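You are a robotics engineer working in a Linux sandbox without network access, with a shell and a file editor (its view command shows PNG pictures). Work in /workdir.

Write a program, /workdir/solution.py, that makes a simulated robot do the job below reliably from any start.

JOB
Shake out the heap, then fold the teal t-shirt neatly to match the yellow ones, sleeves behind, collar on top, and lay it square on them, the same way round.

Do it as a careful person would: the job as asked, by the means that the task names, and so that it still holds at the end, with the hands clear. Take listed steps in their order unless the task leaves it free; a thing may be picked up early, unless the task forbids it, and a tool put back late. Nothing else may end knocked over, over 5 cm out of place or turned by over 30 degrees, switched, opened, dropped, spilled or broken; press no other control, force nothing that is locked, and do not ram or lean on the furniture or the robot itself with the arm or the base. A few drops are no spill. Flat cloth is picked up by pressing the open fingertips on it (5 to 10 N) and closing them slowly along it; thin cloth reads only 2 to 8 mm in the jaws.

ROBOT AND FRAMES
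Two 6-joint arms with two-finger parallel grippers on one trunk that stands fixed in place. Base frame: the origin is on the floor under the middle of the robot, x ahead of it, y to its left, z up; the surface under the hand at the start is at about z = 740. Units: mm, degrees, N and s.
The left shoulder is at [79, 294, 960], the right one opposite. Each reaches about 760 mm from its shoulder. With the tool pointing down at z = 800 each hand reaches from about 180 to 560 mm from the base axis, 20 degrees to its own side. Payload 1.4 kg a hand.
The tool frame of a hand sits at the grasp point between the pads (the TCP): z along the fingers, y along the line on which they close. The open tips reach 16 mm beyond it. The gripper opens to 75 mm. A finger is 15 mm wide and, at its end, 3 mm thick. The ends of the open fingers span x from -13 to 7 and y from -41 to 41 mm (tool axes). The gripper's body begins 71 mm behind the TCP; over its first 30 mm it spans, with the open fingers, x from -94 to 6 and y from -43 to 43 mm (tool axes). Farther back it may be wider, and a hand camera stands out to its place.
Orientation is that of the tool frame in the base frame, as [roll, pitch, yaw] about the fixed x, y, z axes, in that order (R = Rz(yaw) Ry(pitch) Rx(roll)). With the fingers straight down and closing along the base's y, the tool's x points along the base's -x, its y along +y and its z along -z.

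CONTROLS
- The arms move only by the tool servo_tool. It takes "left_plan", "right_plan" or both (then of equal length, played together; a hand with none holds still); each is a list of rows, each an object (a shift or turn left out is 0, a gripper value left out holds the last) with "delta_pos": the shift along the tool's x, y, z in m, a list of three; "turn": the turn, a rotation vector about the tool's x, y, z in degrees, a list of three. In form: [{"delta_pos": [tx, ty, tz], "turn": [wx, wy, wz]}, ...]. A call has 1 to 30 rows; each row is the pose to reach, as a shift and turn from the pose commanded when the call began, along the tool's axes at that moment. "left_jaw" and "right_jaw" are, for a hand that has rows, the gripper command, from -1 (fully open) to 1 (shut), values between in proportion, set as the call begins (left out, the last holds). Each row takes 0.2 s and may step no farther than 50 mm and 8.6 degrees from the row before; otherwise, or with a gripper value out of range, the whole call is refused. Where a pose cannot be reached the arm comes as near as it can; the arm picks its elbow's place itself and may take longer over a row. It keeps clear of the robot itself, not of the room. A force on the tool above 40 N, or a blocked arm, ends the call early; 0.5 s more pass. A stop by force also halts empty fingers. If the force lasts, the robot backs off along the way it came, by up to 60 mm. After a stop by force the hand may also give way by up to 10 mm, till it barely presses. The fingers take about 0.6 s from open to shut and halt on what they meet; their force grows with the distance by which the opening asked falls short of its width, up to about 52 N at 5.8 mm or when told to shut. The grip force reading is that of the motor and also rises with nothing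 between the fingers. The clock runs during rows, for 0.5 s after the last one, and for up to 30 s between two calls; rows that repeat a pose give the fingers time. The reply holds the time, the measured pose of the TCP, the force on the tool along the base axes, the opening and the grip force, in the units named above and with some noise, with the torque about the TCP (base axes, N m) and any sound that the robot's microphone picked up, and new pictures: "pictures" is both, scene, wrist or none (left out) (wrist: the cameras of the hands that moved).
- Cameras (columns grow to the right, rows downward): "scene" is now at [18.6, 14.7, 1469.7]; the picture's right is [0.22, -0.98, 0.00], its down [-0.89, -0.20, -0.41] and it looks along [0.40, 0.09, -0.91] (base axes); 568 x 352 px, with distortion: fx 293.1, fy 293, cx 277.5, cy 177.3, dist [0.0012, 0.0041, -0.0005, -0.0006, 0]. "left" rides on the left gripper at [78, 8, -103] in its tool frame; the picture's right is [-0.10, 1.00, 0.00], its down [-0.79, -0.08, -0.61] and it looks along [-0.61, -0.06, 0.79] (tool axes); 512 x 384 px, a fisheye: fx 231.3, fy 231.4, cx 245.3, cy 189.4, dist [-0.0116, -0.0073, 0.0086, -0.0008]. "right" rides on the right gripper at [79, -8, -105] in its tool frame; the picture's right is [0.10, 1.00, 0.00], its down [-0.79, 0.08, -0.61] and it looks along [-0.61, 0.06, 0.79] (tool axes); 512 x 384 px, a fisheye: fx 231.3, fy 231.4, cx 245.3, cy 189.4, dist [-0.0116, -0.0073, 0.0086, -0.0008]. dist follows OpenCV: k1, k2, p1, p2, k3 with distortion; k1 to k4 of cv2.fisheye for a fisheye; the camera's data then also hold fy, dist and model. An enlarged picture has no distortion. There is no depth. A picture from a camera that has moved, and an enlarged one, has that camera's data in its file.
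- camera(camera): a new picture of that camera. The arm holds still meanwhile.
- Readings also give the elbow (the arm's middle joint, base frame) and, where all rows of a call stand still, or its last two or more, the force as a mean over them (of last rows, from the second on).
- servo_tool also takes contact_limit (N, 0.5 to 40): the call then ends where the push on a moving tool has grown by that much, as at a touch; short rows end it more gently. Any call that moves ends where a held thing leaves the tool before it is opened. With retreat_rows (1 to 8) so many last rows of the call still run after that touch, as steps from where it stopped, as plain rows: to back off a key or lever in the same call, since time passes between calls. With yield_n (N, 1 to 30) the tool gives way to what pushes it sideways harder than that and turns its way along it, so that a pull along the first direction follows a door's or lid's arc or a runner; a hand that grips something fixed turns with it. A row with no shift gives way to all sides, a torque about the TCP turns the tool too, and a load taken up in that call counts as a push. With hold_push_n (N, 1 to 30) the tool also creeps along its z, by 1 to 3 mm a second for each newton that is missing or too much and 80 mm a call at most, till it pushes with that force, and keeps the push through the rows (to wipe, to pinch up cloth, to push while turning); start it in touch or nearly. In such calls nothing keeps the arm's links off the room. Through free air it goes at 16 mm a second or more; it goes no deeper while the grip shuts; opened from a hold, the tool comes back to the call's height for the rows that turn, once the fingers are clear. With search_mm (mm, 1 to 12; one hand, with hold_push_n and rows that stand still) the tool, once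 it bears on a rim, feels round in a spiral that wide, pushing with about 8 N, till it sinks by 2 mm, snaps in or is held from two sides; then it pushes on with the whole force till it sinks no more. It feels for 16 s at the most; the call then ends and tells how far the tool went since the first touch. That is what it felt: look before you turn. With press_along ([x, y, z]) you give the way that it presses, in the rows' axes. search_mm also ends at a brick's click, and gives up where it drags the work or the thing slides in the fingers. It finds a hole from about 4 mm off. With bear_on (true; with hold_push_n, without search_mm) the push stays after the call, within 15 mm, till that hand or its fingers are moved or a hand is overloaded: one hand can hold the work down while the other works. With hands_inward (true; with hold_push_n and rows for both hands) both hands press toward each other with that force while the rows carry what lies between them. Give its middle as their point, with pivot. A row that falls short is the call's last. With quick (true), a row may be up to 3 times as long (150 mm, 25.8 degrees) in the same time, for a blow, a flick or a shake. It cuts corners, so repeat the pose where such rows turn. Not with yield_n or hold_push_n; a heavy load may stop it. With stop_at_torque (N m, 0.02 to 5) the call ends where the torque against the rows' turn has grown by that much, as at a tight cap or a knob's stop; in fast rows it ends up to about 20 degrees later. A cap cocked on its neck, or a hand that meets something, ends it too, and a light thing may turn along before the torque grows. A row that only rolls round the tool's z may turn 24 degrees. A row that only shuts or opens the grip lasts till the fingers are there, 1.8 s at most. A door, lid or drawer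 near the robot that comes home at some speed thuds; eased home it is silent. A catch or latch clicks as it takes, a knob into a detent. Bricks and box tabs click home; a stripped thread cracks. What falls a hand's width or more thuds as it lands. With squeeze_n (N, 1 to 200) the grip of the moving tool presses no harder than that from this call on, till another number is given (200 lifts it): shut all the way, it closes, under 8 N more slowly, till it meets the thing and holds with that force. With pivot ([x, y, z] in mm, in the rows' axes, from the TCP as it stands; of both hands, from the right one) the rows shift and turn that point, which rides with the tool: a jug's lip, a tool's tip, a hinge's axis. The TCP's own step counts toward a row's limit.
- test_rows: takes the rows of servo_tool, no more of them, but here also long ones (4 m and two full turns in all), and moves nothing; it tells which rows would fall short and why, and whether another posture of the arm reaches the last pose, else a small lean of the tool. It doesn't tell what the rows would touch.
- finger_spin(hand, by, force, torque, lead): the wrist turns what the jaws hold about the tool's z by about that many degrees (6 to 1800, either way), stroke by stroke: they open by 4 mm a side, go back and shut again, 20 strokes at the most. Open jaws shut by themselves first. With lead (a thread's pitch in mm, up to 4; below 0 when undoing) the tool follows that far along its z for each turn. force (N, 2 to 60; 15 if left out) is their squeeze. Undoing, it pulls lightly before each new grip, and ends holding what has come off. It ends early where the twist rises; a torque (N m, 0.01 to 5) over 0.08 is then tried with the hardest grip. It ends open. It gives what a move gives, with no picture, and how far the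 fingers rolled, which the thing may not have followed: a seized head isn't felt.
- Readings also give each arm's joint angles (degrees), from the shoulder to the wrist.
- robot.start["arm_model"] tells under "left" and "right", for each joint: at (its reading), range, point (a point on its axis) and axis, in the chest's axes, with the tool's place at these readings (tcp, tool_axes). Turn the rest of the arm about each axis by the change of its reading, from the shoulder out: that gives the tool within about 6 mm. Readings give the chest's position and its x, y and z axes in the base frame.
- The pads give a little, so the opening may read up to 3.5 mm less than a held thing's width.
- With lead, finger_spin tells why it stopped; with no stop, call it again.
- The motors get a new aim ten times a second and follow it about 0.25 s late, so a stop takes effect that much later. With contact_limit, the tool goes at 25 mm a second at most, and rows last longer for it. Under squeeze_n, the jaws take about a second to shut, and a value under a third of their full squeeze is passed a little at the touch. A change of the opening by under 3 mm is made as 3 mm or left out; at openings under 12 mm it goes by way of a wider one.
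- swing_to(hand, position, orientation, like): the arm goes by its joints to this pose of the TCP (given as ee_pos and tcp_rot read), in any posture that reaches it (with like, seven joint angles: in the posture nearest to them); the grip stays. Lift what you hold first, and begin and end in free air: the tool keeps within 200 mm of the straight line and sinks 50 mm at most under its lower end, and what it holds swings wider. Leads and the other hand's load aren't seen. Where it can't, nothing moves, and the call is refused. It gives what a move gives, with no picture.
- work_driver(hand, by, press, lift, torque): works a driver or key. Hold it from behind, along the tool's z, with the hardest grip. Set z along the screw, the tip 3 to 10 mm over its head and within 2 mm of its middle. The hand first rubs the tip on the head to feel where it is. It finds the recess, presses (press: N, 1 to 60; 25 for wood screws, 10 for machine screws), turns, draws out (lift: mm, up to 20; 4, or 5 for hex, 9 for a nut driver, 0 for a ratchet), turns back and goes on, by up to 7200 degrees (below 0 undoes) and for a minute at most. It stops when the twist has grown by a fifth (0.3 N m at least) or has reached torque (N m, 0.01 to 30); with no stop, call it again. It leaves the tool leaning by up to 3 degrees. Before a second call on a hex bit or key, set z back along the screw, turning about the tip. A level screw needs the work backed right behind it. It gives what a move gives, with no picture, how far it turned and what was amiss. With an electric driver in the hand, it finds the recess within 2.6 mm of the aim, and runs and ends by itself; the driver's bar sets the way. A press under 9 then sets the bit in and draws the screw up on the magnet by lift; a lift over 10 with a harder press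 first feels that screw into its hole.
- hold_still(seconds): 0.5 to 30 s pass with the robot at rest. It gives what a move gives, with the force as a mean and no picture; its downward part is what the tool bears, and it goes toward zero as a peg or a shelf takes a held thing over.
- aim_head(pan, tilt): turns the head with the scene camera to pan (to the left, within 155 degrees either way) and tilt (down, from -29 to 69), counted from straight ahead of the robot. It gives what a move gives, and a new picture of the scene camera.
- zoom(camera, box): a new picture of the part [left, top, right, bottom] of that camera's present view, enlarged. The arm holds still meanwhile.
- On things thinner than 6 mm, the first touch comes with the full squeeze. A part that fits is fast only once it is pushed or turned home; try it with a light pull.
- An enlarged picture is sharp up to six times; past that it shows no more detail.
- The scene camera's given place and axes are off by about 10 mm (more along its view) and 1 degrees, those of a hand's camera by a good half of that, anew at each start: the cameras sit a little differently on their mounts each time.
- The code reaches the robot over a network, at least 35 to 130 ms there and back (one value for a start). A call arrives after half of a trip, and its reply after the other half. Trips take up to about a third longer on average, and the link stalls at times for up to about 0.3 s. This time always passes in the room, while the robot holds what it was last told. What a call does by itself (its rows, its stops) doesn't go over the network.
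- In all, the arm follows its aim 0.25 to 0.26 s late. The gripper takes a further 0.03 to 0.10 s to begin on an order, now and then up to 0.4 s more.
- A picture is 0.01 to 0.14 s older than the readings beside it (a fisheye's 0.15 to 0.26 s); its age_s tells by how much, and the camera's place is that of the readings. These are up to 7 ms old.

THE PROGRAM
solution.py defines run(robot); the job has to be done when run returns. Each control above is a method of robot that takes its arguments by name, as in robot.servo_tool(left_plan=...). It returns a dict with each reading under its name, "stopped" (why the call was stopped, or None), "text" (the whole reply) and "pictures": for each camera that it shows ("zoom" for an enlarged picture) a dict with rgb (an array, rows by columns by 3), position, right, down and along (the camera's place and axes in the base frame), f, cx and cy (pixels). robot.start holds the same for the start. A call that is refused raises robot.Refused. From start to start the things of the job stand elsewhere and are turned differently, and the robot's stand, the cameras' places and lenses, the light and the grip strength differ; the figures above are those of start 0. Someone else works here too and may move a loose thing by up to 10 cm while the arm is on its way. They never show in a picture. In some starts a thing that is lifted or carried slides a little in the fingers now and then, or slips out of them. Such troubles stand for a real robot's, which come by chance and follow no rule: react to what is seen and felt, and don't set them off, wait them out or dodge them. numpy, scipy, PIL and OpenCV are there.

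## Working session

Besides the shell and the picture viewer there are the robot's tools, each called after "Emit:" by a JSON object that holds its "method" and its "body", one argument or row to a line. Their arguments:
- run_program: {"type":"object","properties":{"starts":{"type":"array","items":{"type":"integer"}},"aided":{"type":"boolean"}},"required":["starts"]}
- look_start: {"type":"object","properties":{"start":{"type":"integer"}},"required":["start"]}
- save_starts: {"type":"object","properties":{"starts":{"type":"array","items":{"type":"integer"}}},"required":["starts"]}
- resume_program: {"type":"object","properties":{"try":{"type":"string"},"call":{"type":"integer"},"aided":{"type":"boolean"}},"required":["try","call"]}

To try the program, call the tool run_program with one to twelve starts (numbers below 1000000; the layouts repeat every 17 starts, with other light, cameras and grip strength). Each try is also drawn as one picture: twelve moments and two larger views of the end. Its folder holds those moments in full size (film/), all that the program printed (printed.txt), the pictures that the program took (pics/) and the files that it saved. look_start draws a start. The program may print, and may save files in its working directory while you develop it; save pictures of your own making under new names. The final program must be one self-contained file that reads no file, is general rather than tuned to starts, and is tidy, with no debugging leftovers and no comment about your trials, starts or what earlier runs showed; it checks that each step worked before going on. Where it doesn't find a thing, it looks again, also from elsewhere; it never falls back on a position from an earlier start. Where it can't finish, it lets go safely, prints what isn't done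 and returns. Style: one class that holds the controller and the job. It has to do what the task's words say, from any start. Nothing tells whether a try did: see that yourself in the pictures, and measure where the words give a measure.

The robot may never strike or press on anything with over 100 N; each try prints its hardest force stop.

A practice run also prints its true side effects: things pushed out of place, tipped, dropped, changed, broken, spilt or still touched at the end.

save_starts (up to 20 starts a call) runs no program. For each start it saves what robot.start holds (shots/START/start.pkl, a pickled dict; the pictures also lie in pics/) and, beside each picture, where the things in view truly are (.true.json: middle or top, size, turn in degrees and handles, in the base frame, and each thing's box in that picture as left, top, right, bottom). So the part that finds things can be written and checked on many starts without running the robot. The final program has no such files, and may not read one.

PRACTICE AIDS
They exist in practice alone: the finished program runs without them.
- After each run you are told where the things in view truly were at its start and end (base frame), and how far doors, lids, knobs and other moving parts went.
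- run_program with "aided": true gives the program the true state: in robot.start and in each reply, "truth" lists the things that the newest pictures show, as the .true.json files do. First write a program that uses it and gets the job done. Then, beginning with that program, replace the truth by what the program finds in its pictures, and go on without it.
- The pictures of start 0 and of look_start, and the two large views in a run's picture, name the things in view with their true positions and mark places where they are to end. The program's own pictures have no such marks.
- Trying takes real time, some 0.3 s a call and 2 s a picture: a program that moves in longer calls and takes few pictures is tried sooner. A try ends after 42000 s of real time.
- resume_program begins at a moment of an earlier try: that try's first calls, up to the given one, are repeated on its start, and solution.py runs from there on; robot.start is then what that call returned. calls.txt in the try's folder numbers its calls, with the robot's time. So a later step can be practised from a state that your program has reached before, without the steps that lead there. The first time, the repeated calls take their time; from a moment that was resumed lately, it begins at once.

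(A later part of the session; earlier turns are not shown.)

```bash
cd /workdir/f; cat a_base.py b_motion.py
```

```text
"""Shake out the teal t-shirt, fold it like the yellow ones and lay it on them.

Every fold is made by pinching the cloth at the crease, letting it hang and laying it down again.
The shirt is first halved across the waist. The yellow pile is then slid to where both hands reach it,
the shirt is laid on it with both sides tucked under, and the pile is pushed back to its place.
Lengths are in mm and angles in degrees.
"""
import re
from contextlib import suppress

import cv2
import numpy as np
from scipy import ndimage
from scipy.optimize import least_squares
from scipy.spatial.transform import Rotation

HANDS = ("left", "right")
SIDE = {"left": 1, "right": -1}
OTHER = {"left": "right", "right": "left"}
TABLE = 740.0
UP = np.array([0.0, 0.0, 1.0])
AHEAD = np.array([400.0, 80.0])

# The robot's own build: fingertip in the tool frame, base plate, arm links, balls that cover a hand.
TIP = np.array([-3.0, 0.0, 16.0])
SHOULDER = {hand: np.array([60.0, 300.0 * SIDE[hand], 960.0]) for hand in HANDS}
PLATE_BACK, PLATE_FRONT, PLATE_HALF, PLATE_TOP = -78.6, 163.6, 434.1, 856.5
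UPPER_ARM, FOREARM, ELBOW_SET, WRIST_LINK = 264.0, 245.0, 60.0, 74.0
JOINT_GIVE = np.degrees(1 / np.array([80e3, 80e3, 80e3, 40e3, 30e3, 30e3]))  # per N mm
JOINT_PLAY = np.array([0.7, 0.7, 0.7, 2.0, 2.0, 2.0])  # how far the joints may lie from their readings
JOINT_LAGS = np.array([[-0.3, -1.9, -1.4, -1.1, -0.75, -0.8], [0.2, 1.2, 0.9, 1.0, 0.75, 0.8]])  # by friction, each way
HAND_BALLS = np.array(
    [[-44, 0, -115, 32], [78, 0, -103, 22], [44, 0, -116, 12], [0, -22, 0, 6], [0, 22, 0, 6],
     [-28, -25, -40, 12], [-28, 25, -40, 12]]
    + [[x, y, -88, 18] for x in (-76, -44, -12) for y in (-28, 28)], float)
RADII, FIRST_WRIST_BALL, CAMERA_BALL = np.r_[[42] * 3, [33] * 9, [36] * 2, HAND_BALLS[:, 3]], 12, 15
YAWS, TILTS, ROLLS = np.arange(-180, 180, 10.0), np.arange(-40, 66, 5.0), np.arange(-60, 61, 10.0)
SHORTFALL = r"(left|right) hand out of reach.*?row (\d+).*?short by ([\d.]+) mm and ([\d.]+) deg"

# The t-shirt's pattern: u runs from the hem to the collar, v across it.
HALF_PATTERN = np.array([[0, 166.5], [262.6, 166.6], [247.8, 203.9], [336.7, 259.9], [348.1, 250.5],
                         [400.2, 159.1], [437.5, 66.2], [449, 54.3], [437.9, 36.8], [432.6, 0]])
PATTERN = np.vstack([HALF_PATTERN, HALF_PATTERN[-2::-1] * [1, -1]])
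PRINT = np.array([[279.6, 17.2], [300.7, -23.7], [245.0, 54.3], [243.0, -53.7]])  # the moon and the stars
MOON_AREA = 2200.0
MIDDLE, AREA = np.array([215.0, 0.0]), cv2.contourArea(PATTERN.astype(np.float32))
HEM_GRIP, WAIST_GRIP, SHOULDER_GRIP = np.array([[20.0, 147.0], [221.0, 150.0], [390.0, 135.0]])

# The outline of a folded t-shirt on the pile about its middle, and half its length and width.
HALF_PILE = np.array([[-114, 70], [-100, 83], [0, 89], [75, 91], [86, 80], [89, 62], [98, 50], [90, 25], [88, 0.0]])
PILE = np.vstack([HALF_PILE, HALF_PILE[-2::-1] * [1, -1]])
PILE_HALF = np.array([114.5, 94.5])
CLOTH, PILE_HEIGHT, STACK_HEIGHT = 2.0, 42.0, 52.0  # heights of the open shirt, the pile, and the shirt's rim on it

# The outline (across, down) of the shirt when it hangs from one point.
CONE = np.array([[0, 0], [60, 150], [90, 300], [100, 450], [0, 555], [-100, 450], [-90, 300], [-60, 150]], float)
# The way of the grips over the pile: to its left, over its top, and how much of the twist and the lead is left.
TO_AND_FRO = [(118, 326, 1), (96, 276, 1), (-24, 215, 1), (-145, 173, 1), (-98, 151, 0.9), (-39, 121, 0.6),
              (11, 83, 0.3), (49, 39, 0.1), (71, 10, 0)]
TWIST, LAST_TWIST, LEAD, STRETCH = 17, 3, -17, 14
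SIDE_CREASE, FAR_GRIP, SHOULDER_LINE = 96, 400, 427  # v of the side creases, u of the far grip and the far edge
PATS = np.array([[-93.0, -38.0], [-93.0, 38.0]])  # where on the pile the laid shirt is pressed down
MOST_SLANT, MOST_BEND = 7, 0.33  # of a push: against the side that it bears on, and its turn per mm
THIN = 1.4  # jaws that read less than this are empty
MOST_LIFTS, LIFTS_TO_REFOLD, MOST_GOES = 32, 8, 10

# The grid on which the table is seen from above.
CELL = 1.5
MAP = np.stack(np.meshgrid(np.arange(100, 820, CELL), np.arange(-480, 800, CELL), indexing="ij"), -1)


def unit(angle):
    return np.stack([np.cos(np.radians(angle)), np.sin(np.radians(angle))], -1)


def heading(vector):
    return np.degrees(np.arctan2(vector[..., 1], vector[..., 0]))


def length_of(vector):
    return np.linalg.norm(vector, axis=-1)


def wrap(angle, period=360.0):
    return (angle + period / 2) % period - period / 2


def axes_of(angle):
    return np.stack([unit(angle), unit(angle + 90)], 1)


def at(xy, height):
    """The points that lie so high over the table."""
    xy = np.asarray(xy, float)
    return np.concatenate([xy, np.full((*xy.shape[:-1], 1), TABLE + height)], -1)


def to_base(pose, points):
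    """Pattern coordinates to the base frame. A pose is the middle's x and y, the heading and two stretches (%)."""
    return (np.asarray(points, float) - MIDDLE) * (1 + pose[3:] / 100) @ axes_of(pose[2]).T + pose[:2]


def to_pattern(pose, points):
    return to_own(pose, points) / (1 + pose[3:] / 100) + MIDDLE


def to_own(pose, points):
    return (np.asarray(points, float) - pose[:2]) @ axes_of(pose[2])


def amiss(pile, goal):
    """How far a pile's place and heading are from a goal, in one figure."""
    return np.hypot(length_of(pile[..., :2] - goal[:2]), 1.6 * wrap(pile[..., 2] - goal[2]))


def cramped(pile):
    """How far the robot's base plate reaches into the room that a t-shirt on the pile needs."""
    edge = PLATE_FRONT + 1j * (PLATE_HALF - np.arange(0, 200, 40))
    own = (edge - (pile[..., :2] @ [1, 1j])[..., None]) * np.exp(-1j * np.radians(pile[..., 2:]))
    return np.minimum(PILE_HALF[0] + 14 - np.abs(own.real), PILE_HALF[1] + 25 - np.abs(own.imag)).max(-1).clip(0)


def pushed(pile, push):
    """Where a push takes the pile. A push is its direction in the pile's axes, its slant, length and turn."""
    side, slant, length, turn = np.moveaxis(push, -1, 0)
    shift = unit(pile[..., 2] + side + slant + turn / 2) * length[..., None]
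    return pile + np.stack(np.broadcast_arrays(shift[..., 0], shift[..., 1], turn), -1)


def outside(polygon, points):
    """How far points lie outside a clockwise polygon; below zero inside."""
    edges = np.roll(polygon, -1, 0) - polygon
    offsets = points[:, None] - polygon
    share = np.clip((offsets * edges).sum(-1) / (edges * edges).sum(-1), 0, 1)
    distance = length_of(offsets - share[..., None] * edges).min(1)
    above = offsets[..., 1] > 0
    cross = edges[:, 0] * offsets[..., 1] - edges[:, 1] * offsets[..., 0]
    crossings = (above != np.roll(above, -1, 1)) & ((cross > 0) == above)
    return np.where(crossings.sum(1) % 2, -distance, distance)


def along_outline(polygon, spacing):
    ends = zip(polygon, np.roll(polygon, -1, 0))
    return np.vstack([np.linspace(a, b, max(round(length_of(b - a) / spacing), 1), endpoint=False) for a, b in ends])


def drape_from(grips):
    """The pattern's outline (across toward the first grip, down) as it hangs from two of its points."""
    own = (along_outline(PATTERN, 60) - grips.mean(0)) @ axes_of(heading(grips[0] - grips[1]))
    return own * [1, np.sign(own[:, 1].mean())]


def orient(yaw=0.0, tilt=0.0, roll=0.0):
    """Fingers down, their tips leaning by tilt toward yaw. Without roll they close level."""
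    angles = np.stack(np.broadcast_arrays(yaw, -np.asarray(tilt, float), roll), -1)
    return Rotation.from_euler("ZYX", angles, degrees=True).as_matrix() @ np.diag([-1.0, 1.0, -1.0])


def posture(hand, tip, rot):
    """For many hand orientations: the room left to the joints' ends, balls that cover the arm, the joints' axes."""
    tcp, x, z, base = tip - rot @ TIP, rot[..., 0], rot[..., 2], SHOULDER[hand]
    wrist = tcp - 44.0 * x - 166.3 * z
    out = (wrist - base) * [1, 1, 0] / length_of((wrist - base)[:, :2])[:, None]

    def link(angle):
        return out * np.sin(angle)[:, None] + UP * np.cos(angle)[:, None]

    pitch = np.arctan2((z * out).sum(1), z[:, 2]) % (2 * np.pi)
    fourth = wrist - WRIST_LINK * link(pitch)
    shoulder = base + 20.0 * out
    ahead, height = ((fourth - shoulder) * out).sum(1), fourth[:, 2] - base[2]
    span, fore = np.hypot(ahead, height), np.hypot(FOREARM, ELBOW_SET)
    bend = np.arccos(np.clip((span**2 - UPPER_ARM**2 - fore**2) / (2 * UPPER_ARM * fore), -1, 1))
    q2 = np.arctan2(ahead, height) - np.arctan2(fore * np.sin(bend), UPPER_ARM + fore * np.cos(bend))
    q3 = bend + np.arctan2(ELBOW_SET, FOREARM)
    level, under = np.cross(UP, out), link(pitch + np.pi / 2)
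    q5 = np.arcsin(np.clip((z * level).sum(1), -1, 1))
    q6 = np.arctan2((np.cross(under, x) * z).sum(1), (under * x).sum(1))
    joints = np.degrees([q2, q3, pitch - q2 - q3, q5, q6])
    room = np.min([(UPPER_ARM + fore - 7 - span) / 2, 100 - np.abs(joints[0] - 15), 172 - joints[1],
                   87 - np.abs(joints[2]), 82 - np.abs(joints[3]), 110 - np.abs(joints[4])], axis=0)
    elbow = shoulder + UPPER_ARM * link(q2)
    balls = [shoulder + (elbow - shoulder) * s for s in (0.6, 0.8, 1.0)]
    bracket = elbow + ELBOW_SET * link(q2 + q3 - np.pi / 2)
    balls += [bracket + (fourth - bracket) * s for s in (0.05, 0.25, 0.45)]
    balls += [elbow + (fourth - elbow) * s for s in np.linspace(0.16, 1, 6)]
    balls += [wrist, wrist - 60.0 * under]
    on_hand = tcp[:, None] + np.einsum("nij,kj->nki", rot, HAND_BALLS[:, :3])
    axes = [(base, UP), (shoulder, level), (elbow, level), (fourth, level), (wrist, under), (wrist, z)]
    return room, np.concatenate([np.stack(balls, 1), on_hand], 1), axes


def jacobian(hand, tip, rot):
    """How the fingertips shift and turn for one degree of each joint."""
    axes = posture(hand, tip, rot[None])[2]
    return np.stack([np.append(np.radians(np.cross(axis, tip - point)), axis) for point, axis in axes], 1)


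def error_model(hand, tip, rot):
    """How the joints' offsets show in the fingertips' true pose; in their height the wrist's counts twice."""
    model = jacobian(hand, tip, rot)
    model[2, 3] *= 2
    return model


def with_joints_turned(hand, pose, angles):
    motion = jacobian(hand, *pose) @ angles
    return pose[0] + motion[:3], Rotation.from_rotvec(motion[3:], degrees=True).as_matrix() @ pose[1]


def joint_turns(hand, start, end):
    """The turns of the joints that lead from one pose to another close by."""
    motion = np.r_[end[0] - start[0], Rotation.from_matrix(end[1] @ start[1].T).as_rotvec(degrees=True)]
    return np.linalg.lstsq(jacobian(hand, *start), motion, rcond=None)[0]


def way(tip, yaw, yaw_play=None, tilt=0.0, tilt_play=25.0, roll_play=25.0, period=180.0, roll=0.0):
    """A point of a fingertip's track, with the wished orientation and how far it may stray.

    yaw is the direction of the ridge of cloth between the fingers, either way round.
    """
    def wish(yaws, tilts, rolls):
        lean = roll * np.where(np.abs(yaws) < 90, 1, -1)
        cost = ((tilts - tilt) / tilt_play) ** 2 + ((rolls - lean) / roll_play) ** 2
        return cost if yaw_play is None else cost + (wrap(yaws, period) / yaw_play) ** 2

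    return np.asarray(tip, float), yaw, wish


def part(poses, start, stop):
    return {hand: route[start:stop] for hand, route in poses.items()}


def held_back(poses, start, end, length, angle):
    """Poses shifted and turned back by as much as a hand fell short on its way from start to end."""
    shift, turn = start[0] - end[0], Rotation.from_matrix(start[1] @ end[1].T).as_rotvec(degrees=True)
    share = min(np.hypot(length, 3 * angle) / (length_of(np.r_[shift, 3 * turn]) + 0.1), 1)
    back = Rotation.from_rotvec(share * turn, degrees=True).as_matrix()
    return [(tip + share * shift, back @ rot) for tip, rot in poses]


def mounted(picture, mount):
    """The picture with its camera's true place and axes; mount is the camera's error on its mount."""
    axes = np.stack([picture["right"], picture["down"], picture["along"]], 1)
    return picture | {"eye": picture["position"] + axes @ mount[3:],
                      "axes": axes @ Rotation.from_rotvec(mount[:3], degrees=True).as_matrix()}


def project(view, points):
    x, y, z = np.moveaxis((np.asarray(points, float) - view["eye"]) @ view["axes"], -1, 0)
    k = view.get("dist")
    if view.get("model") == "fisheye":
        r = np.hypot(x, y) + 1e-9
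        t = np.arctan2(r, z)
        gain = t * np.polyval([k[3], k[2], k[1], k[0], 1], t * t) / r
        x, y = x * gain, y * gain
    else:
        x, y = x / np.maximum(z, 1), y / np.maximum(z, 1)
        if k is not None:
            r = np.minimum(x * x + y * y, 4)
            gain = np.polyval([k[4], k[1], k[0], 1], r)
            x, y = (x * gain + 2 * k[2] * x * y + k[3] * (r + 2 * x * x),
                    y * gain + 2 * k[3] * x * y + k[2] * (r + 2 * y * y))
    return np.stack([view["f"] * x + view["cx"], view.get("fy", view["f"]) * y + view["cy"]], -1)


def sample(view, points):
    """The colours seen at a grid of points; black outside the picture."""
    pixels = project(view, points).astype(np.float32)
    return cv2.remap(view["rgb"], pixels[..., 0], pixels[..., 1], cv2.INTER_LINEAR)


def fisheye_rays(view, pixels):
    """The directions in which a hand's camera sees these pixels."""
    angles = np.linspace(0, 1.5, 150)
    flat = (pixels - np.array([view["cx"], view["cy"]])) / [view["f"], view["fy"]]
    radius = length_of(flat) + 1e-9
    angle = np.interp(radius, angles * np.polyval([*view["dist"][::-1], 1], angles**2), angles)
    return np.c_[flat * (np.sin(angle) / radius)[:, None], np.cos(angle)] @ view["axes"].T


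def teal(rgb):
    colour = cv2.GaussianBlur(rgb.astype(np.float32), (0, 0), 0.7) + 4
    return ((colour[..., 1] + colour[..., 2]) / 2 - colour[..., 0]) / colour.mean(-1) > 0.35


def yellow(rgb):
    red, green, blue = np.moveaxis(cv2.GaussianBlur(rgb.astype(np.float32), (0, 0), 0.7) + 4, -1, 0)
    return (green > 1.7 * blue) & (red > green) & (red < 1.7 * green) & (red > 40)


def largest(mask):
    count, labels, stats, _ = cv2.connectedComponentsWithStats(mask.astype(np.uint8))
    return labels == 1 + stats[1:, cv2.CC_STAT_AREA].argmax() if count > 1 else np.zeros(mask.shape, bool)


def area_of(cells):
    return cells.sum() * CELL**2


def rim_of(cells, hidden):
    """The points of a patch's outline on the map, but for those where it runs out of sight."""
    contours = cv2.findContours(cells.astype(np.uint8), cv2.RETR_EXTERNAL, cv2.CHAIN_APPROX_NONE)[0]
    rim = max(contours, key=len)[::3, 0, ::-1]
    return MAP[tuple(rim[~ndimage.binary_dilation(hidden, iterations=4)[tuple(rim.T)]].T)]


def read_map(values, points):
    cells = np.moveaxis((np.asarray(points) - MAP[0, 0]) / CELL, -1, 0)
    return ndimage.map_coordinates(values, cells, order=1, mode="nearest")


class ShirtFolder:
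    """The controller and the job. A step that goes wrong raises RuntimeError, and the job takes it up anew."""

    def __init__(self, robot):
        self.robot = robot
        self.reply = robot.start
        self.command = {hand: self.measured(hand) for hand in HANDS}
        self.adrift = set()  # hands whose last command was cut short
        self.holding = set()
        self.offsets = {hand: np.zeros(6) for hand in HANDS}  # where the joints are against their readings
        self.lags = JOINT_LAGS  # of the left arm, as last felt
        self.mounts = {camera: np.zeros(6) for camera in ("scene", *HANDS)}
        self.head = mounted(robot.start["pictures"]["scene"], self.mounts["scene"])
        self.table_axes, self.table_near, self.table_far, self.table_right = np.eye(2), 170.0, 620.0, -100.0
        self.rim_distance = None  # how far each cell of the map lay outside the cloth when it was last seen
        self.bare = self.hidden = None  # the cells that were then seen to be free of it, and those out of sight
        self.stack = None  # the outline of the t-shirt about the pile's middle, once it lies there
        self.pile = self.home = None  # the pile's x, y and heading, now and where it belongs
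        self.let_go_at = np.zeros(2)
        self.lifts = 0
        self.faults = ["the t-shirt is not folded"]

    # ------------------------------------------------------------------ motion

    def measured(self, hand):
        rot = Rotation.from_euler("xyz", self.reply[hand + "_tcp_rot"], degrees=True).as_matrix()
        return np.array(self.reply[hand + "_ee_pos"], float) + rot @ TIP, rot

    def error(self, hand, tip, rot):
        """How far the fingertips truly lie from where the arm reads them in this pose."""
        return error_model(hand, tip, rot)[:3] @ self.offsets[hand]

    def as_read(self, hand, poses):
        """True poses as the arm will read them, as far as its reach allows."""
        def read(tip, rot):
            tips = np.linspace(tip - self.error(hand, tip, rot), tip, 9)
            room = posture(hand, tips, np.stack([rot] * len(tips)))[0]
            return tips[np.argmax(room >= min(room[-1], 0))], rot

        return [read(*pose) for pose in poses]

    def give(self, hand, force):
        """The shift and turn that must be commanded beyond a touch for the soft arm to press down so hard."""
        model = jacobian(hand, *self.measured(hand))
        motion = model @ (JOINT_GIVE * np.degrees(model[2]) * -force)
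        return motion[:3], Rotation.from_rotvec(motion[3:], degrees=True).as_matrix()

    def rows(self, hand, poses):
        tip, rot = self.command[hand]
        return [{"delta_pos": (rot.T @ (p - r @ TIP - tip + rot @ TIP) / 1000).tolist(),
                 "turn": Rotation.from_matrix(rot.T @ r).as_rotvec(degrees=True).tolist()} for p, r in poses]

    def play(self, paths, opening=None, **options):
        """Send one pose a row; fails where an arm was stopped or fell well short."""
        done, count = 0, len(next(iter(paths.values())))
        while done < count:
            call, last = dict(options), min(done + 30, count)
            for hand, poses in paths.items():
                call[hand + "_plan"] = self.rows(hand, poses[done:last])
                if opening is not None:
                    call[hand + "_jaw"] = 1 - min(opening, 75) / 37.5
            self.reply = self.robot.servo_tool(**call)
            stopped, text = self.reply["stopped"], self.reply["text"]
            if stopped or "out of reach" in text:
                self.adrift.update(paths)
                short = re.findall(SHORTFALL, text)
                if stopped or not short or max(float(value) for found in short for value in found[2:]) > 30:
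                    self.command.update({hand: self.measured(hand) for hand in paths})
                    raise RuntimeError(stopped or "a hand could not reach its place")
                last = done + int(short[0][1])
                for hand, _, length, angle in short:
                    row = ([self.command[hand]] + paths[hand][done:last])[-2:]
                    paths = paths | {hand: held_back(paths[hand], *row, float(length), float(angle))}
            self.command.update({hand: poses[last - 1] for hand, poses in paths.items()})
            done = last

    def move(self, routes, step=46.0, rest=0, **options):
        """Take the hands together through their poses, in rows of at most step mm."""
        paths, last = {hand: [] for hand in routes}, {hand: self.command[hand] for hand in routes}
        for goals in zip(*routes.values()):
            goals = dict(zip(routes, goals))
            turns = {hand: Rotation.from_matrix(goals[hand][1] @ last[hand][1].T).as_rotvec() for hand in routes}
            count = 1
            for hand in routes:
                angle = length_of(turns[hand])
                reach = length_of(goals[hand][0] - last[hand][0]) + 16.5 * angle
                count = max(count, int(np.ceil(max(reach / step, np.degrees(angle) / 8.2))))
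            for hand in routes:
                tip, rot = last[hand]
                for share in np.arange(1, count + 1) / count:
                    turn = Rotation.from_rotvec(turns[hand] * share).as_matrix()
                    paths[hand].append((tip + (goals[hand][0] - tip) * share, turn @ rot))
            last = goals
        self.play({hand: paths[hand] + [last[hand]] * rest for hand in routes}, **options)

    def glide(self, goal):
        """Take the left fingertips exactly to a pose: each joint's command leads by the lag that friction causes."""
        start = self.measured("left")
        goal = goal[0] - self.error("left", *goal), with_joints_turned("left", goal, -self.offsets["left"])[1]
        forward = (1 + np.tanh(joint_turns("left", start, goal) / 0.3)) / 2
        lead = self.lags[0] * (1 - forward) + self.lags[1] * forward
        self.move({"left": [with_joints_turned("left", pose, lead) for pose in (start, goal)]}, step=12)
        if "left" in self.adrift:
            raise RuntimeError("the left hand fell short of its place")
        end = self.measured("left")
        felt = np.clip(joint_turns("left", end, self.command["left"]), JOINT_LAGS - 0.8, JOINT_LAGS + 0.8)
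        self.lags = np.where(joint_turns("left", start, end) * [[-1], [1]] > 0.5, felt, self.lags)

    def jaws(self, hands, opening, **options):
        self.play({hand: [self.command[hand]] for hand in hands}, opening, **options)

    def holds(self, hand, least=THIN):
        return least < self.reply[hand + "_width"] < 28

    def shadows(self, hand, tip, rot, height):
        """The discs, at a height over the table, that an arm hides from the head: their middles and radii."""
        eye, balls = self.head["eye"], posture(hand, tip, rot[None])[1][0]
        scale = (eye[2] - TABLE - height) / np.maximum(eye[2] - balls[:, 2], 50)
        return eye[:2] + (balls[:, :2] - eye[:2]) * scale[:, None], RADII * scale

    def resting_place(self, hand, watched=None):
        """Where the hand waits: aside, or wherever its arm hides the least of a watched spot from the head."""
        places = [(310, 490 * SIDE[hand], 970)]
        if watched is None or hand == "right":
            return np.array(places[0], float)
        places += [(250, 570, 980), (350, 200, 990), (330, 80, 990), (280, -20, 960)]

        def hides(place):
            middles, radii = self.shadows(hand, place, orient(heading(place - SHOULDER[hand]), 15), PILE_HEIGHT)
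            return np.maximum(170 - length_of(middles - watched) + radii, 0).sum()

        return min(np.array(places, float), key=hides)

    def rest_track(self, hand, tip, yaw, watched=None):
        """From tip out to the hand's resting place."""
        place = self.resting_place(hand, watched)
        middle = np.r_[max((tip[0] + place[0]) / 2, 280), (tip[1] + place[1]) / 2, max(tip[2], 920)]
        return [way(middle, yaw, tilt=15), way(place, yaw, tilt=15)]

    def park(self, watched=None, hands=HANDS):
        """Lift the hands and take them aside; one that fell short of a command swings there by its joints."""
        tracks, goals = {}, dict(self.command)
        for hand in hands:
            tip = self.command[hand][0]
            if length_of(self.resting_place(hand, watched) - tip) > 25:
                lifted = np.r_[max(tip[0], 265), tip[1], max(tip[2], min(tip[2] + 100, 900))]
                tracks[hand] = [way(lifted, 0), *self.rest_track(hand, tip, 0, watched)]
        if tracks:
            poses = self.plan(tracks)[0]
            goals.update({hand: route[-1] for hand, route in poses.items()})
            with suppress(RuntimeError):
                self.move(poses)
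        for hand in sorted(self.adrift.intersection(hands)):
            if self.measured(hand)[0][2] < TABLE + 130:
                raise RuntimeError(f"the {hand} hand did not get clear of the table")
            tip, rot = goals[hand]
            angles = Rotation.from_matrix(rot).as_euler("xyz", degrees=True).tolist()
            self.adrift.discard(hand)
            self.reply = self.robot.swing_to(hand=hand, position=(tip - rot @ TIP).tolist(), orientation=angles)
            self.command[hand] = goals[hand]

    # ------------------------------------------------------------------ planning

    def clearance(self, balls):
        """How far each posture keeps from the table, the wall, the side counter and the robot's base."""
        (x, y, z), radii = np.moveaxis(balls[:, FIRST_WRIST_BALL:], -1, 0), RADII[FIRST_WRIST_BALL:]
        plate = np.hypot(np.maximum(x - PLATE_FRONT, 0), np.maximum(z - PLATE_TOP, 0))
        column = np.hypot(np.hypot(x - 60, np.abs(y) - 300), np.maximum(z - 980, 0)) - 68
        depth = balls[..., :2] @ self.table_axes[:, 0]
        counter = np.max([depth[:, FIRST_WRIST_BALL:] - self.table_near, 380 - y, z - 925], axis=0)
        floor = np.where(radii > 15, z - TABLE, np.inf)
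        near = (np.min([plate, column, counter, floor], axis=0) - radii).min(1)
        return np.minimum(near, (self.table_far + 5 - depth - RADII).min(1))

    def plan(self, tracks, apart=30):
        """Choose the hands' orientations along tracks of way() points; returns the poses and a cost.

        A dynamic programme over a grid of orientations keeps each hand near its wishes, within
        reach and clear of the room; the hands are planned in turn to keep the arms apart.
        """
        grid = np.stack(np.meshgrid(YAWS, TILTS, ROLLS, indexing="ij"), -1)
        shape, grid = grid.shape[:3], grid.reshape(-1, 3)
        rots = orient(*grid.T)
        steps = [(wrap(angles[:, None] - angles) / 14) ** 2 for angles in (YAWS, TILTS, ROLLS)]
        layers = {hand: [] for hand in tracks}
        for hand, track in tracks.items():
            for tip, yaw, wish in track:
                keep = np.nonzero(wish(*grid.T) < 60)[0]
                rot = Rotation.from_euler("z", yaw, degrees=True).as_matrix() @ rots[keep]
                room, balls, _ = posture(hand, tip, rot)
                cost = wish(*grid[keep].T) + 20 * np.maximum(2 - room, 0) + 0.3 * np.maximum(7 - room, 0)
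                if not layers[hand]:
                    turn = np.arccos(np.clip(((rot * self.command[hand][1]).sum((1, 2)) - 1) / 2, -1, 1))
                    cost += (np.degrees(turn) / 20) ** 2
                good = cost < cost.min() + 120
                keep, rot, balls, cost = keep[good], rot[good], balls[good], cost[good]
                over_plate = np.maximum(balls[:, CAMERA_BALL, ::2] - [PLATE_FRONT, PLATE_TOP + 40], 0)
                cost += 4 * np.maximum(10 - self.clearance(balls), 0) + 0.15 * np.maximum(65 - length_of(over_plate), 0)
                layers[hand].append((keep, rot, balls.astype(np.float32), cost))

        def solve(hand, others, weight):
            total, history = np.zeros(shape), []
            for (keep, _, balls, cost), other in zip(layers[hand], others):
                for axis, step in enumerate(steps):
                    total = np.moveaxis((np.moveaxis(total, axis, -1)[..., None] + step).min(-2), -1, axis)
                here = total.ravel()[keep] + cost
                live = np.nonzero(here < here.min() + 150)[0]
                if other is not None:
                    flat = balls[live].reshape(-1, 3)
                    square = (flat**2).sum(1)[:, None] + (other**2).sum(1) - 2 * flat @ other.T
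                    gap = (np.sqrt(np.maximum(square, 0)) - RADII).min(1).reshape(len(live), -1) - RADII
                    here[live] += weight * np.maximum(apart - gap.min(1), 0)
                total = np.full(shape, 1e9)
                total.ravel()[keep[live]] = here[live]
                history.append(total.ravel())
            picks = [history[-1].argmin()]
            for earlier in history[-2::-1]:
                i, j, k = np.unravel_index(picks[0], shape)
                change = steps[0][i][:, None, None] + steps[1][j][:, None] + steps[2][k]
                picks.insert(0, (earlier + change.ravel()).argmin())
            return [np.searchsorted(layer[0], pick) for layer, pick in zip(layers[hand], picks)], history[-1].min()

        count = len(next(iter(tracks.values())))
        bodies = {hand: [None if hand in tracks else posture(hand, tip, rot[None])[1][0]] * count
                  for hand, (tip, rot) in self.command.items()}
        poses, costs = {}, {}
        for weight in (0.1, 0.6, 3.0) if len(tracks) > 1 else (3.0,):
            for hand in tracks:
                picks, costs[hand] = solve(hand, bodies[OTHER[hand]], weight)
                bodies[hand] = [layer[2][i] for layer, i in zip(layers[hand], picks)]
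                poses[hand] = [(point[0], layer[1][i]) for point, layer, i in zip(tracks[hand], layers[hand], picks)]
        return poses, sum(costs.values())

    def approach(self, hand, track):
        """The track with three points before it that lead down to its first."""
        first, yaw, wish = track[0]
        over = np.r_[max(first[0], 215), first[1], first[2] + 100]
        middle = np.maximum((self.command[hand][0] + over) / 2, [260, -np.inf, 900])
        return [way(middle, yaw, tilt=10), way(over, yaw), (first + 40 * UP, yaw, wish), *track]

    def retreat(self, hand, track):
        """The track with three points after it that lead up and aside."""
        last, yaw, _ = track[-1]
        clear = np.r_[max(last[0], 215), last[1], last[2] + 70]
        return [*track, way(clear, yaw), *self.rest_track(hand, clear, yaw)]

    def plan_visit(self, tracks):
        return self.plan({hand: self.retreat(hand, self.approach(hand, track)) for hand, track in tracks.items()})
```

```bash
cd /workdir/f; cat c_see.py
```

```text
    # ------------------------------------------------------------------ seeing

    def calibrate_head(self):
        """Find how the head camera sits on its mount from the edges of the robot's own base plate."""
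        corners = np.array([[PLATE_FRONT, -PLATE_HALF, PLATE_TOP], [PLATE_FRONT, PLATE_HALF, PLATE_TOP],
                            [PLATE_BACK, PLATE_HALF, PLATE_TOP], [PLATE_BACK, -PLATE_HALF, PLATE_TOP]])
        sides = [(corners[i], corners[(i + 1) % 4], n) for i, n in enumerate((90, 40, 90, 40))]
        rim = np.vstack([np.linspace(a, b, n + 2)[1:-1] for a, b, n in sides])
        forward = np.vstack([np.tile((b - a) / length_of(b - a), (n, 1)) for a, b, n in sides])

        def edge_points(view, reach):
            pixels = project(view, rim)
            along = project(view, rim + forward) - pixels
            normal = along[:, ::-1] * [-1, 1] / length_of(along)[:, None]
            offsets = np.arange(-reach - 3, reach + 3.1, 0.25)
            probe = (pixels[:, None] + normal[:, None] * offsets[:, None]).astype(np.float32)
            green = cv2.GaussianBlur(view["rgb"][..., 1].astype(np.float32), (0, 0), 0.7)
            line = cv2.remap(green, probe[..., 0], probe[..., 1], cv2.INTER_CUBIC, borderMode=cv2.BORDER_REPLICATE)
            rise = (line[:, 16:-8] - line[:, 8:-16]) * (line[:, 24:] > 1.5 * line[:, :-24] + 10)
            best = rise.argmax(1)
            found = pixels + normal * offsets[12 + best][:, None]
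            good = (rise.max(1) > 12) & (best > 0) & (best < rise.shape[1] - 1)
            good &= ((found > 5) & (found < np.array(green.shape[::-1]) - 6)).all(1)
            return view, rim[good], found[good], normal[good]

        def misfit(mount, seen):
            gaps = [((project(mounted(view, mount), points) - found) * normal).sum(1)
                    for view, points, found, normal in seen]
            return np.concatenate(gaps + [0.3 * mount / [1, 1, 1, 10, 10, 15]])

        pictures = []
        for glances in (((-35, 64), (45, 64), (8, 69)), ((-60, 69), (70, 69), (0, 69))):
            for pan, tilt in glances:
                self.reply = self.robot.aim_head(pan=pan, tilt=tilt)
                pictures.append(self.reply["pictures"]["scene"])
            mount = np.zeros(6)
            for reach in (26, 12, 5, 2):
                seen = [edge_points(mounted(picture, mount), reach) for picture in pictures]
                fit = least_squares(misfit, mount, args=(seen,), loss="cauchy", f_scale=reach / 6,
                                    x_scale=[1, 1, 1, 10, 10, 10])
                mount = fit.x
            if (np.abs(fit.fun) < 0.7).sum() >= 120:
                self.mounts["scene"], self.head = mount, mounted(pictures[-1], mount)
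                return
        raise RuntimeError("the base plate was not seen well enough to calibrate the head camera")

    def calibrate_hand(self, hand):
        """Find how a hand's camera sits on its mount from where it sees the open fingertips."""
        picture, (tip, rot) = self.robot.camera(camera=hand)["pictures"][hand], self.measured(hand)
        half = self.reply[hand + "_width"] / 2 + 1.5
        corners = np.array([tip + rot @ [10.0, side * half, -1.0] for side in (-1, 1)])
        shade = np.log(picture["rgb"].max(-1).astype(np.float32) + 10)
        found = []
        for side, (u, v) in zip((-1, 1), project(mounted(picture, np.zeros(6)), corners).astype(int)):
            wedge = np.array([[-2, 0], [2, 0], [15, 18], [-4.5, 18]]) * [side, 1] + [16, 8]
            pattern = cv2.fillPoly(np.ones((25 * 4, 33 * 4), np.float32), [np.int32(wedge * 4 + 2)], 0)
            pattern = cv2.GaussianBlur(cv2.resize(pattern, (33, 25), interpolation=cv2.INTER_AREA), (0, 0), 0.7)
            score = cv2.matchTemplate(shade[v - 45:v + 55, u - 50:u + 50], pattern, cv2.TM_CCOEFF_NORMED)
            if score.max() < 0.7:
                return
            peak = np.maximum(score - score.max() + 0.02, 0)
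            found.append(np.array(ndimage.center_of_mass(peak))[::-1] + [u - 50 + 16, v - 45 + 8])

        def misfit(mount):
            gaps = project(mounted(picture, mount), corners) - found
            return np.r_[gaps.ravel(), 0.5 * mount / [0.6, 0.6, 0.6, 6, 6, 6]]

        fit = least_squares(misfit, np.zeros(6))
        if fit.cost < 4:
            self.mounts[hand] = fit.x

    def find_table(self):
        """The table's far, right and near edges, as offsets along its own axes."""
        depths, sides = np.arange(60.0, 860, 2), np.arange(-520.0, 560, 2)

        def slopes(angle):
            flat = np.stack(np.meshgrid(depths, sides, indexing="ij"), -1) @ axes_of(angle).T
            colour = sample(self.head, at(flat, 0)).astype(np.float32) + 1
            bare = (colour.min(-1) > 0.62 * colour.max(-1)) & (colour.max(-1) > 40) & (flat[..., 0] > 195)
            bare = cv2.erode(bare.astype(np.uint8), np.ones((9, 9), np.uint8))
            gray = cv2.GaussianBlur(np.log(colour[..., 0]), (0, 0), 1.0)
            return bare, [np.clip(slope, -0.015, 0.015) * bare for slope in np.gradient(gray)]

        def far_edge(angle):
            darker = -slopes(angle)[1][0][:, sides > -200].mean(1) * (depths > 520)
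            return darker.max(), angle, depths[darker.argmax()]

        angle = max(far_edge(a) for a in np.arange(-30, 31, 2.0))[1]
        _, angle, self.table_far = max(far_edge(a) for a in angle + np.arange(-1.5, 1.6, 0.5))
        self.table_axes, (bare, (deeper, leftward)) = axes_of(angle), slopes(angle)
        top = (depths > self.table_far - 380) & (depths < self.table_far - 10)
        self.table_right = sides[(leftward[top].mean(0) * (sides < 50)).argmax()]
        within = sides > self.table_right
        front = np.abs(deeper[:, within]).sum(1) / (bare[:, within].sum(1) + 60)
        front *= (depths < self.table_far - 480) & (depths > self.table_far - 540)
        self.table_near = depths[front.argmax()] if front.max() > 0.004 else self.table_far - 520

    def on_table(self):
        depth, side = np.moveaxis(MAP @ self.table_axes, -1, 0)
        return (depth > self.table_near - 30) & (depth < self.table_far + 5) & (side > self.table_right - 60)

    def face(self, spot):
        """Turn the head to a spot on the table."""
        tilt = np.degrees(np.arctan2(self.head["eye"][2] - TABLE, length_of(spot)))
        self.reply = self.robot.aim_head(pan=round(heading(spot)), tilt=round(min(tilt + 4, 69)))
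        self.head = mounted(self.reply["pictures"]["scene"], self.mounts["scene"])

    def cloth_cells(self, rgb):
        return ndimage.binary_fill_holes(largest(teal(rgb) & self.on_table()))

    def pile_cells(self, rgb):
        return ndimage.binary_fill_holes(largest(yellow(rgb) & self.on_table() & ~self.cloth_cells(rgb)))

    def search(self, name, cells_of, height, spot):
        """The cells of the map that show a thing; the head looks at the spot first, then all over the table."""
        for index, place in enumerate((spot, np.array([330.0, 520.0]), np.array([400.0, -200.0]))):
            if index:
                self.park(place)
            self.face(place)
            cells = cells_of(sample(self.head, at(MAP, height)))
            if area_of(cells) > 5000:
                return cells
        raise RuntimeError(f"the {name} is not in view")

    def enlarge(self, points):
        """An enlarged picture from the head camera that shows these points."""
        pixels, size = project(self.head, points), np.array(self.head["rgb"].shape[1::-1])
        low, high = np.clip(pixels.min(0), 0, size - 20), np.clip(pixels.max(0), 20, size)
        reply = self.robot.zoom(camera="scene", box=[int(edge) for edge in (*low, *high)])
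        return mounted(reply["pictures"]["zoom"], self.mounts["scene"])

    def hidden_cells(self, height):
        """The cells of the map that the base plate and the left arm hide from the head."""
        eye = self.head["eye"]
        over = MAP + (eye[:2] - MAP) * (PLATE_TOP - TABLE - height) / (eye[2] - TABLE - height)
        hidden = (over[..., 0] < PLATE_FRONT + 3) & (np.abs(over[..., 1]) < PLATE_HALF + 3)
        for middle, radius in zip(*self.shadows("left", *self.command["left"], height)):
            hidden |= length_of(MAP - middle) < radius
        return hidden

    def top_view(self, low, high, height):
        """The table between two corners as seen from above, on the map's grid, and which cells are hidden."""
        view = self.enlarge(at([(x, y) for x in (low[0], high[0]) for y in (low[1], high[1])], height))
        rgb = sample(view, at(MAP, height))
        return rgb, self.hidden_cells(height) | (rgb.max(-1) == 0)

    def see_cloth(self, height=CLOTH, spot=AHEAD):
        """The teal cloth from above: its colours, its cells and the points of its visible outline."""
        rough = MAP[self.search("teal t-shirt", self.cloth_cells, height, spot)]
        if rough[:, 1].max() > 430:
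            self.park(rough.mean(0))
            rough = MAP[self.search("teal t-shirt", self.cloth_cells, height, rough.mean(0))]
        rgb, hidden = self.top_view(rough.min(0) - 25, rough.max(0) + 25, height)
        cells = ndimage.binary_dilation(self.cloth_cells(rgb), np.ones((3, 3)))
        if area_of(cells & ~hidden) < 3000:
            raise RuntimeError("the teal t-shirt is hidden")
        self.rim_distance = CELL * (ndimage.distance_transform_edt(~cells) - ndimage.distance_transform_edt(cells))
        self.hidden = ndimage.binary_dilation(self.hidden_cells(height), iterations=4)
        self.bare = (self.rim_distance > 12) & self.on_table() & ~self.hidden
        return rgb, cells, rim_of(cells, hidden | (MAP @ self.table_axes[:, 1] < self.table_right + 10))

    @staticmethod
    def find_print(rgb, cells):
        """The pose of the shirt's chest by its print, and the marks that were seen (pattern, base); or None."""
        inner = ndimage.binary_erosion(cells, iterations=3)
        moon = largest(yellow(rgb) & inner)
        if area_of(moon) < 0.5 * MOON_AREA:
            return None
        red = rgb[..., 0].astype(float)
        white = (red > 2.2 * np.median(red[inner]) + 15) & inner & ~ndimage.binary_dilation(moon, iterations=2)
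        labels, count = ndimage.label(white)
        stars = np.array([MAP[labels == i].mean(0) for i in range(1, count + 1) if 45 < area_of(labels == i) < 450])
        centre, marks = MAP[moon].mean(0), None
        for star in stars:
            angle = heading(star - centre) - heading(PRINT[1] - PRINT[0])
            gaps = length_of((centre + (PRINT[1:] - PRINT[0]) @ axes_of(angle).T)[:, None] - stars)
            seen = gaps.min(1) < 14
            if seen[0] and seen.sum() > (1 if marks is None else len(marks[0]) - 1):
                marks = PRINT[np.r_[True, seen]], np.vstack([centre, stars[gaps.argmin(1)[seen]]])
        if marks is None:
            return None
        own, found = ((points - points.mean(0)) @ [1, 1j] for points in marks)
        angle = np.angle(np.vdot(own, found), deg=True)
        return np.r_[marks[1].mean(0) + axes_of(angle) @ (MIDDLE - marks[0].mean(0)), angle, 0, 0], marks

    def match_outline(self):
        """The pose in which the most of the pattern's outline runs along the cloth's."""
        def features(distance):
            near = np.exp(-((distance / 12) ** 2)) / (4 * CELL)
            return np.dstack([*(near * slope for slope in np.gradient(distance)), 0.35 * (distance < 0)])

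        cloth = np.pad(features(self.rim_distance[::4, ::4]), ((52, 52), (52, 52), (0, 0))).astype(np.float32)
        grid = np.stack(np.meshgrid(*[np.arange(-52, 53) * 4 * CELL] * 2, indexing="ij"), -1)
        matches = []
        for angle in range(-180, 180, 5):
            distance = outside(PATTERN, grid.reshape(-1, 2) @ axes_of(angle) + MIDDLE).reshape(grid.shape[:2])
            score = cv2.matchTemplate(cloth, features(distance).astype(np.float32), cv2.TM_CCORR)
            matches.append((score.max(), *MAP[::4, ::4].reshape(-1, 2)[score.argmax()], angle, 0, 0))
        return np.array(max(matches)[1:])

    @staticmethod
    def fit_shirt(rim, pose, marks=None, halved=False):
        """Fit the pattern to the outline and to the marks of the print.

        Returns the pose, how far each point of the outline lies outside the pattern and, for a
        halved shirt, the crease's u at the right and the left edge of the chest.
        """
        own, found = np.zeros((2, 0, 2)) if marks is None else marks
        start = np.r_[pose, [np.percentile(to_pattern(pose, rim)[:, 0], 10)] * (2 if halved else 0)]

        def gaps(values):
            points = to_pattern(values[:5], rim)
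            beyond = outside(PATTERN, points)
            if halved:
                crease = values[5] + (values[6] - values[5]) * (points[:, 1] / PILE_HALF[1] + 1) / 2
                beyond = np.maximum(beyond, crease - points[:, 0])
            return beyond

        def misfit(values, scale):
            return np.r_[np.arctan(gaps(values) / scale) * (40 / len(rim)) ** 0.5, values[3:5] / 2.5,
                         (to_base(values[:5], own) - found).ravel() / 2.5, (values[5:] - start[5:]) / 100]

        values = start
        for scale in (12.0, 4.0):
            values = least_squares(misfit, values, args=(scale,)).x
        return values[:5], gaps(values), values[5:]

    def locate(self, hand):
        """How the fingertips truly lie against their reading: a shift and a turn, or None if it can't be told.

        The cloth's outline in the hand's picture is matched to the head camera's last map of it.
        """
        view, tip = mounted(self.reply["pictures"][hand], self.mounts[hand]), self.measured(hand)[0]
        cloth = ndimage.binary_fill_holes(ndimage.binary_opening(teal(view["rgb"]), np.ones((5, 5))))
        red = cv2.GaussianBlur(view["rgb"][..., 0].astype(np.float32), (0, 0), 0.8)
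        rows, columns = (index[::3] for index in np.nonzero(cloth & ~ndimage.binary_erosion(cloth)))
        if len(rows) < 40:
            return None
        slopes = np.gradient(cv2.GaussianBlur(cloth.astype(np.float32), (0, 0), 2))
        inward = np.stack([slope[rows, columns] for slope in slopes[::-1]], 1)
        inward /= length_of(inward)[:, None] + 1e-6
        pixels, offsets = np.c_[columns, rows], np.arange(-3, 6.1, 0.5)
        probe = (pixels[:, None] - inward[:, None] * offsets[:, None]).astype(np.float32)
        line = cv2.remap(red, probe[..., 0], probe[..., 1], cv2.INTER_LINEAR)
        rise = np.maximum(np.gradient(line, axis=1), 0) ** 2 + 1e-6
        pixels = pixels - inward * ((rise * offsets).sum(1) / rise.sum(1))[:, None]
        rays = fisheye_rays(view, pixels[line[:, -1] > 1.5 * line[:, 0] + 25])
        rays = rays[rays[:, 2] < -0.25]
        if len(rays) < 40:
            return None

        def gaps(error):
            turn = Rotation.from_rotvec(error[3:], degrees=True)
            eye, seen = tip + error[:3] + turn.apply(view["eye"] - tip), turn.apply(rays)
            reach = (TABLE + CLOTH - eye[2]) / np.minimum(seen[:, 2], -0.05)
            return read_map(self.rim_distance, eye[:2] + seen[:, :2] * reach[:, None]) / (1 + (reach / 300) ** 2)

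        def misfit(error, scale):
            return np.r_[np.arctan(gaps(error) / scale) * (30 / len(rays)) ** 0.5, error / [7, 7, 4, 2.5, 2.5, 3]]

        error = np.zeros(6)
        for scale in (8.0, 3.0, 1.5):
            error = least_squares(misfit, error, args=(scale,), x_scale=[3, 3, 3, 1, 1, 1]).x
        return error if (np.abs(gaps(error)) < 2.5).mean() > 0.4 and length_of(error[:3]) < 30 else None
```

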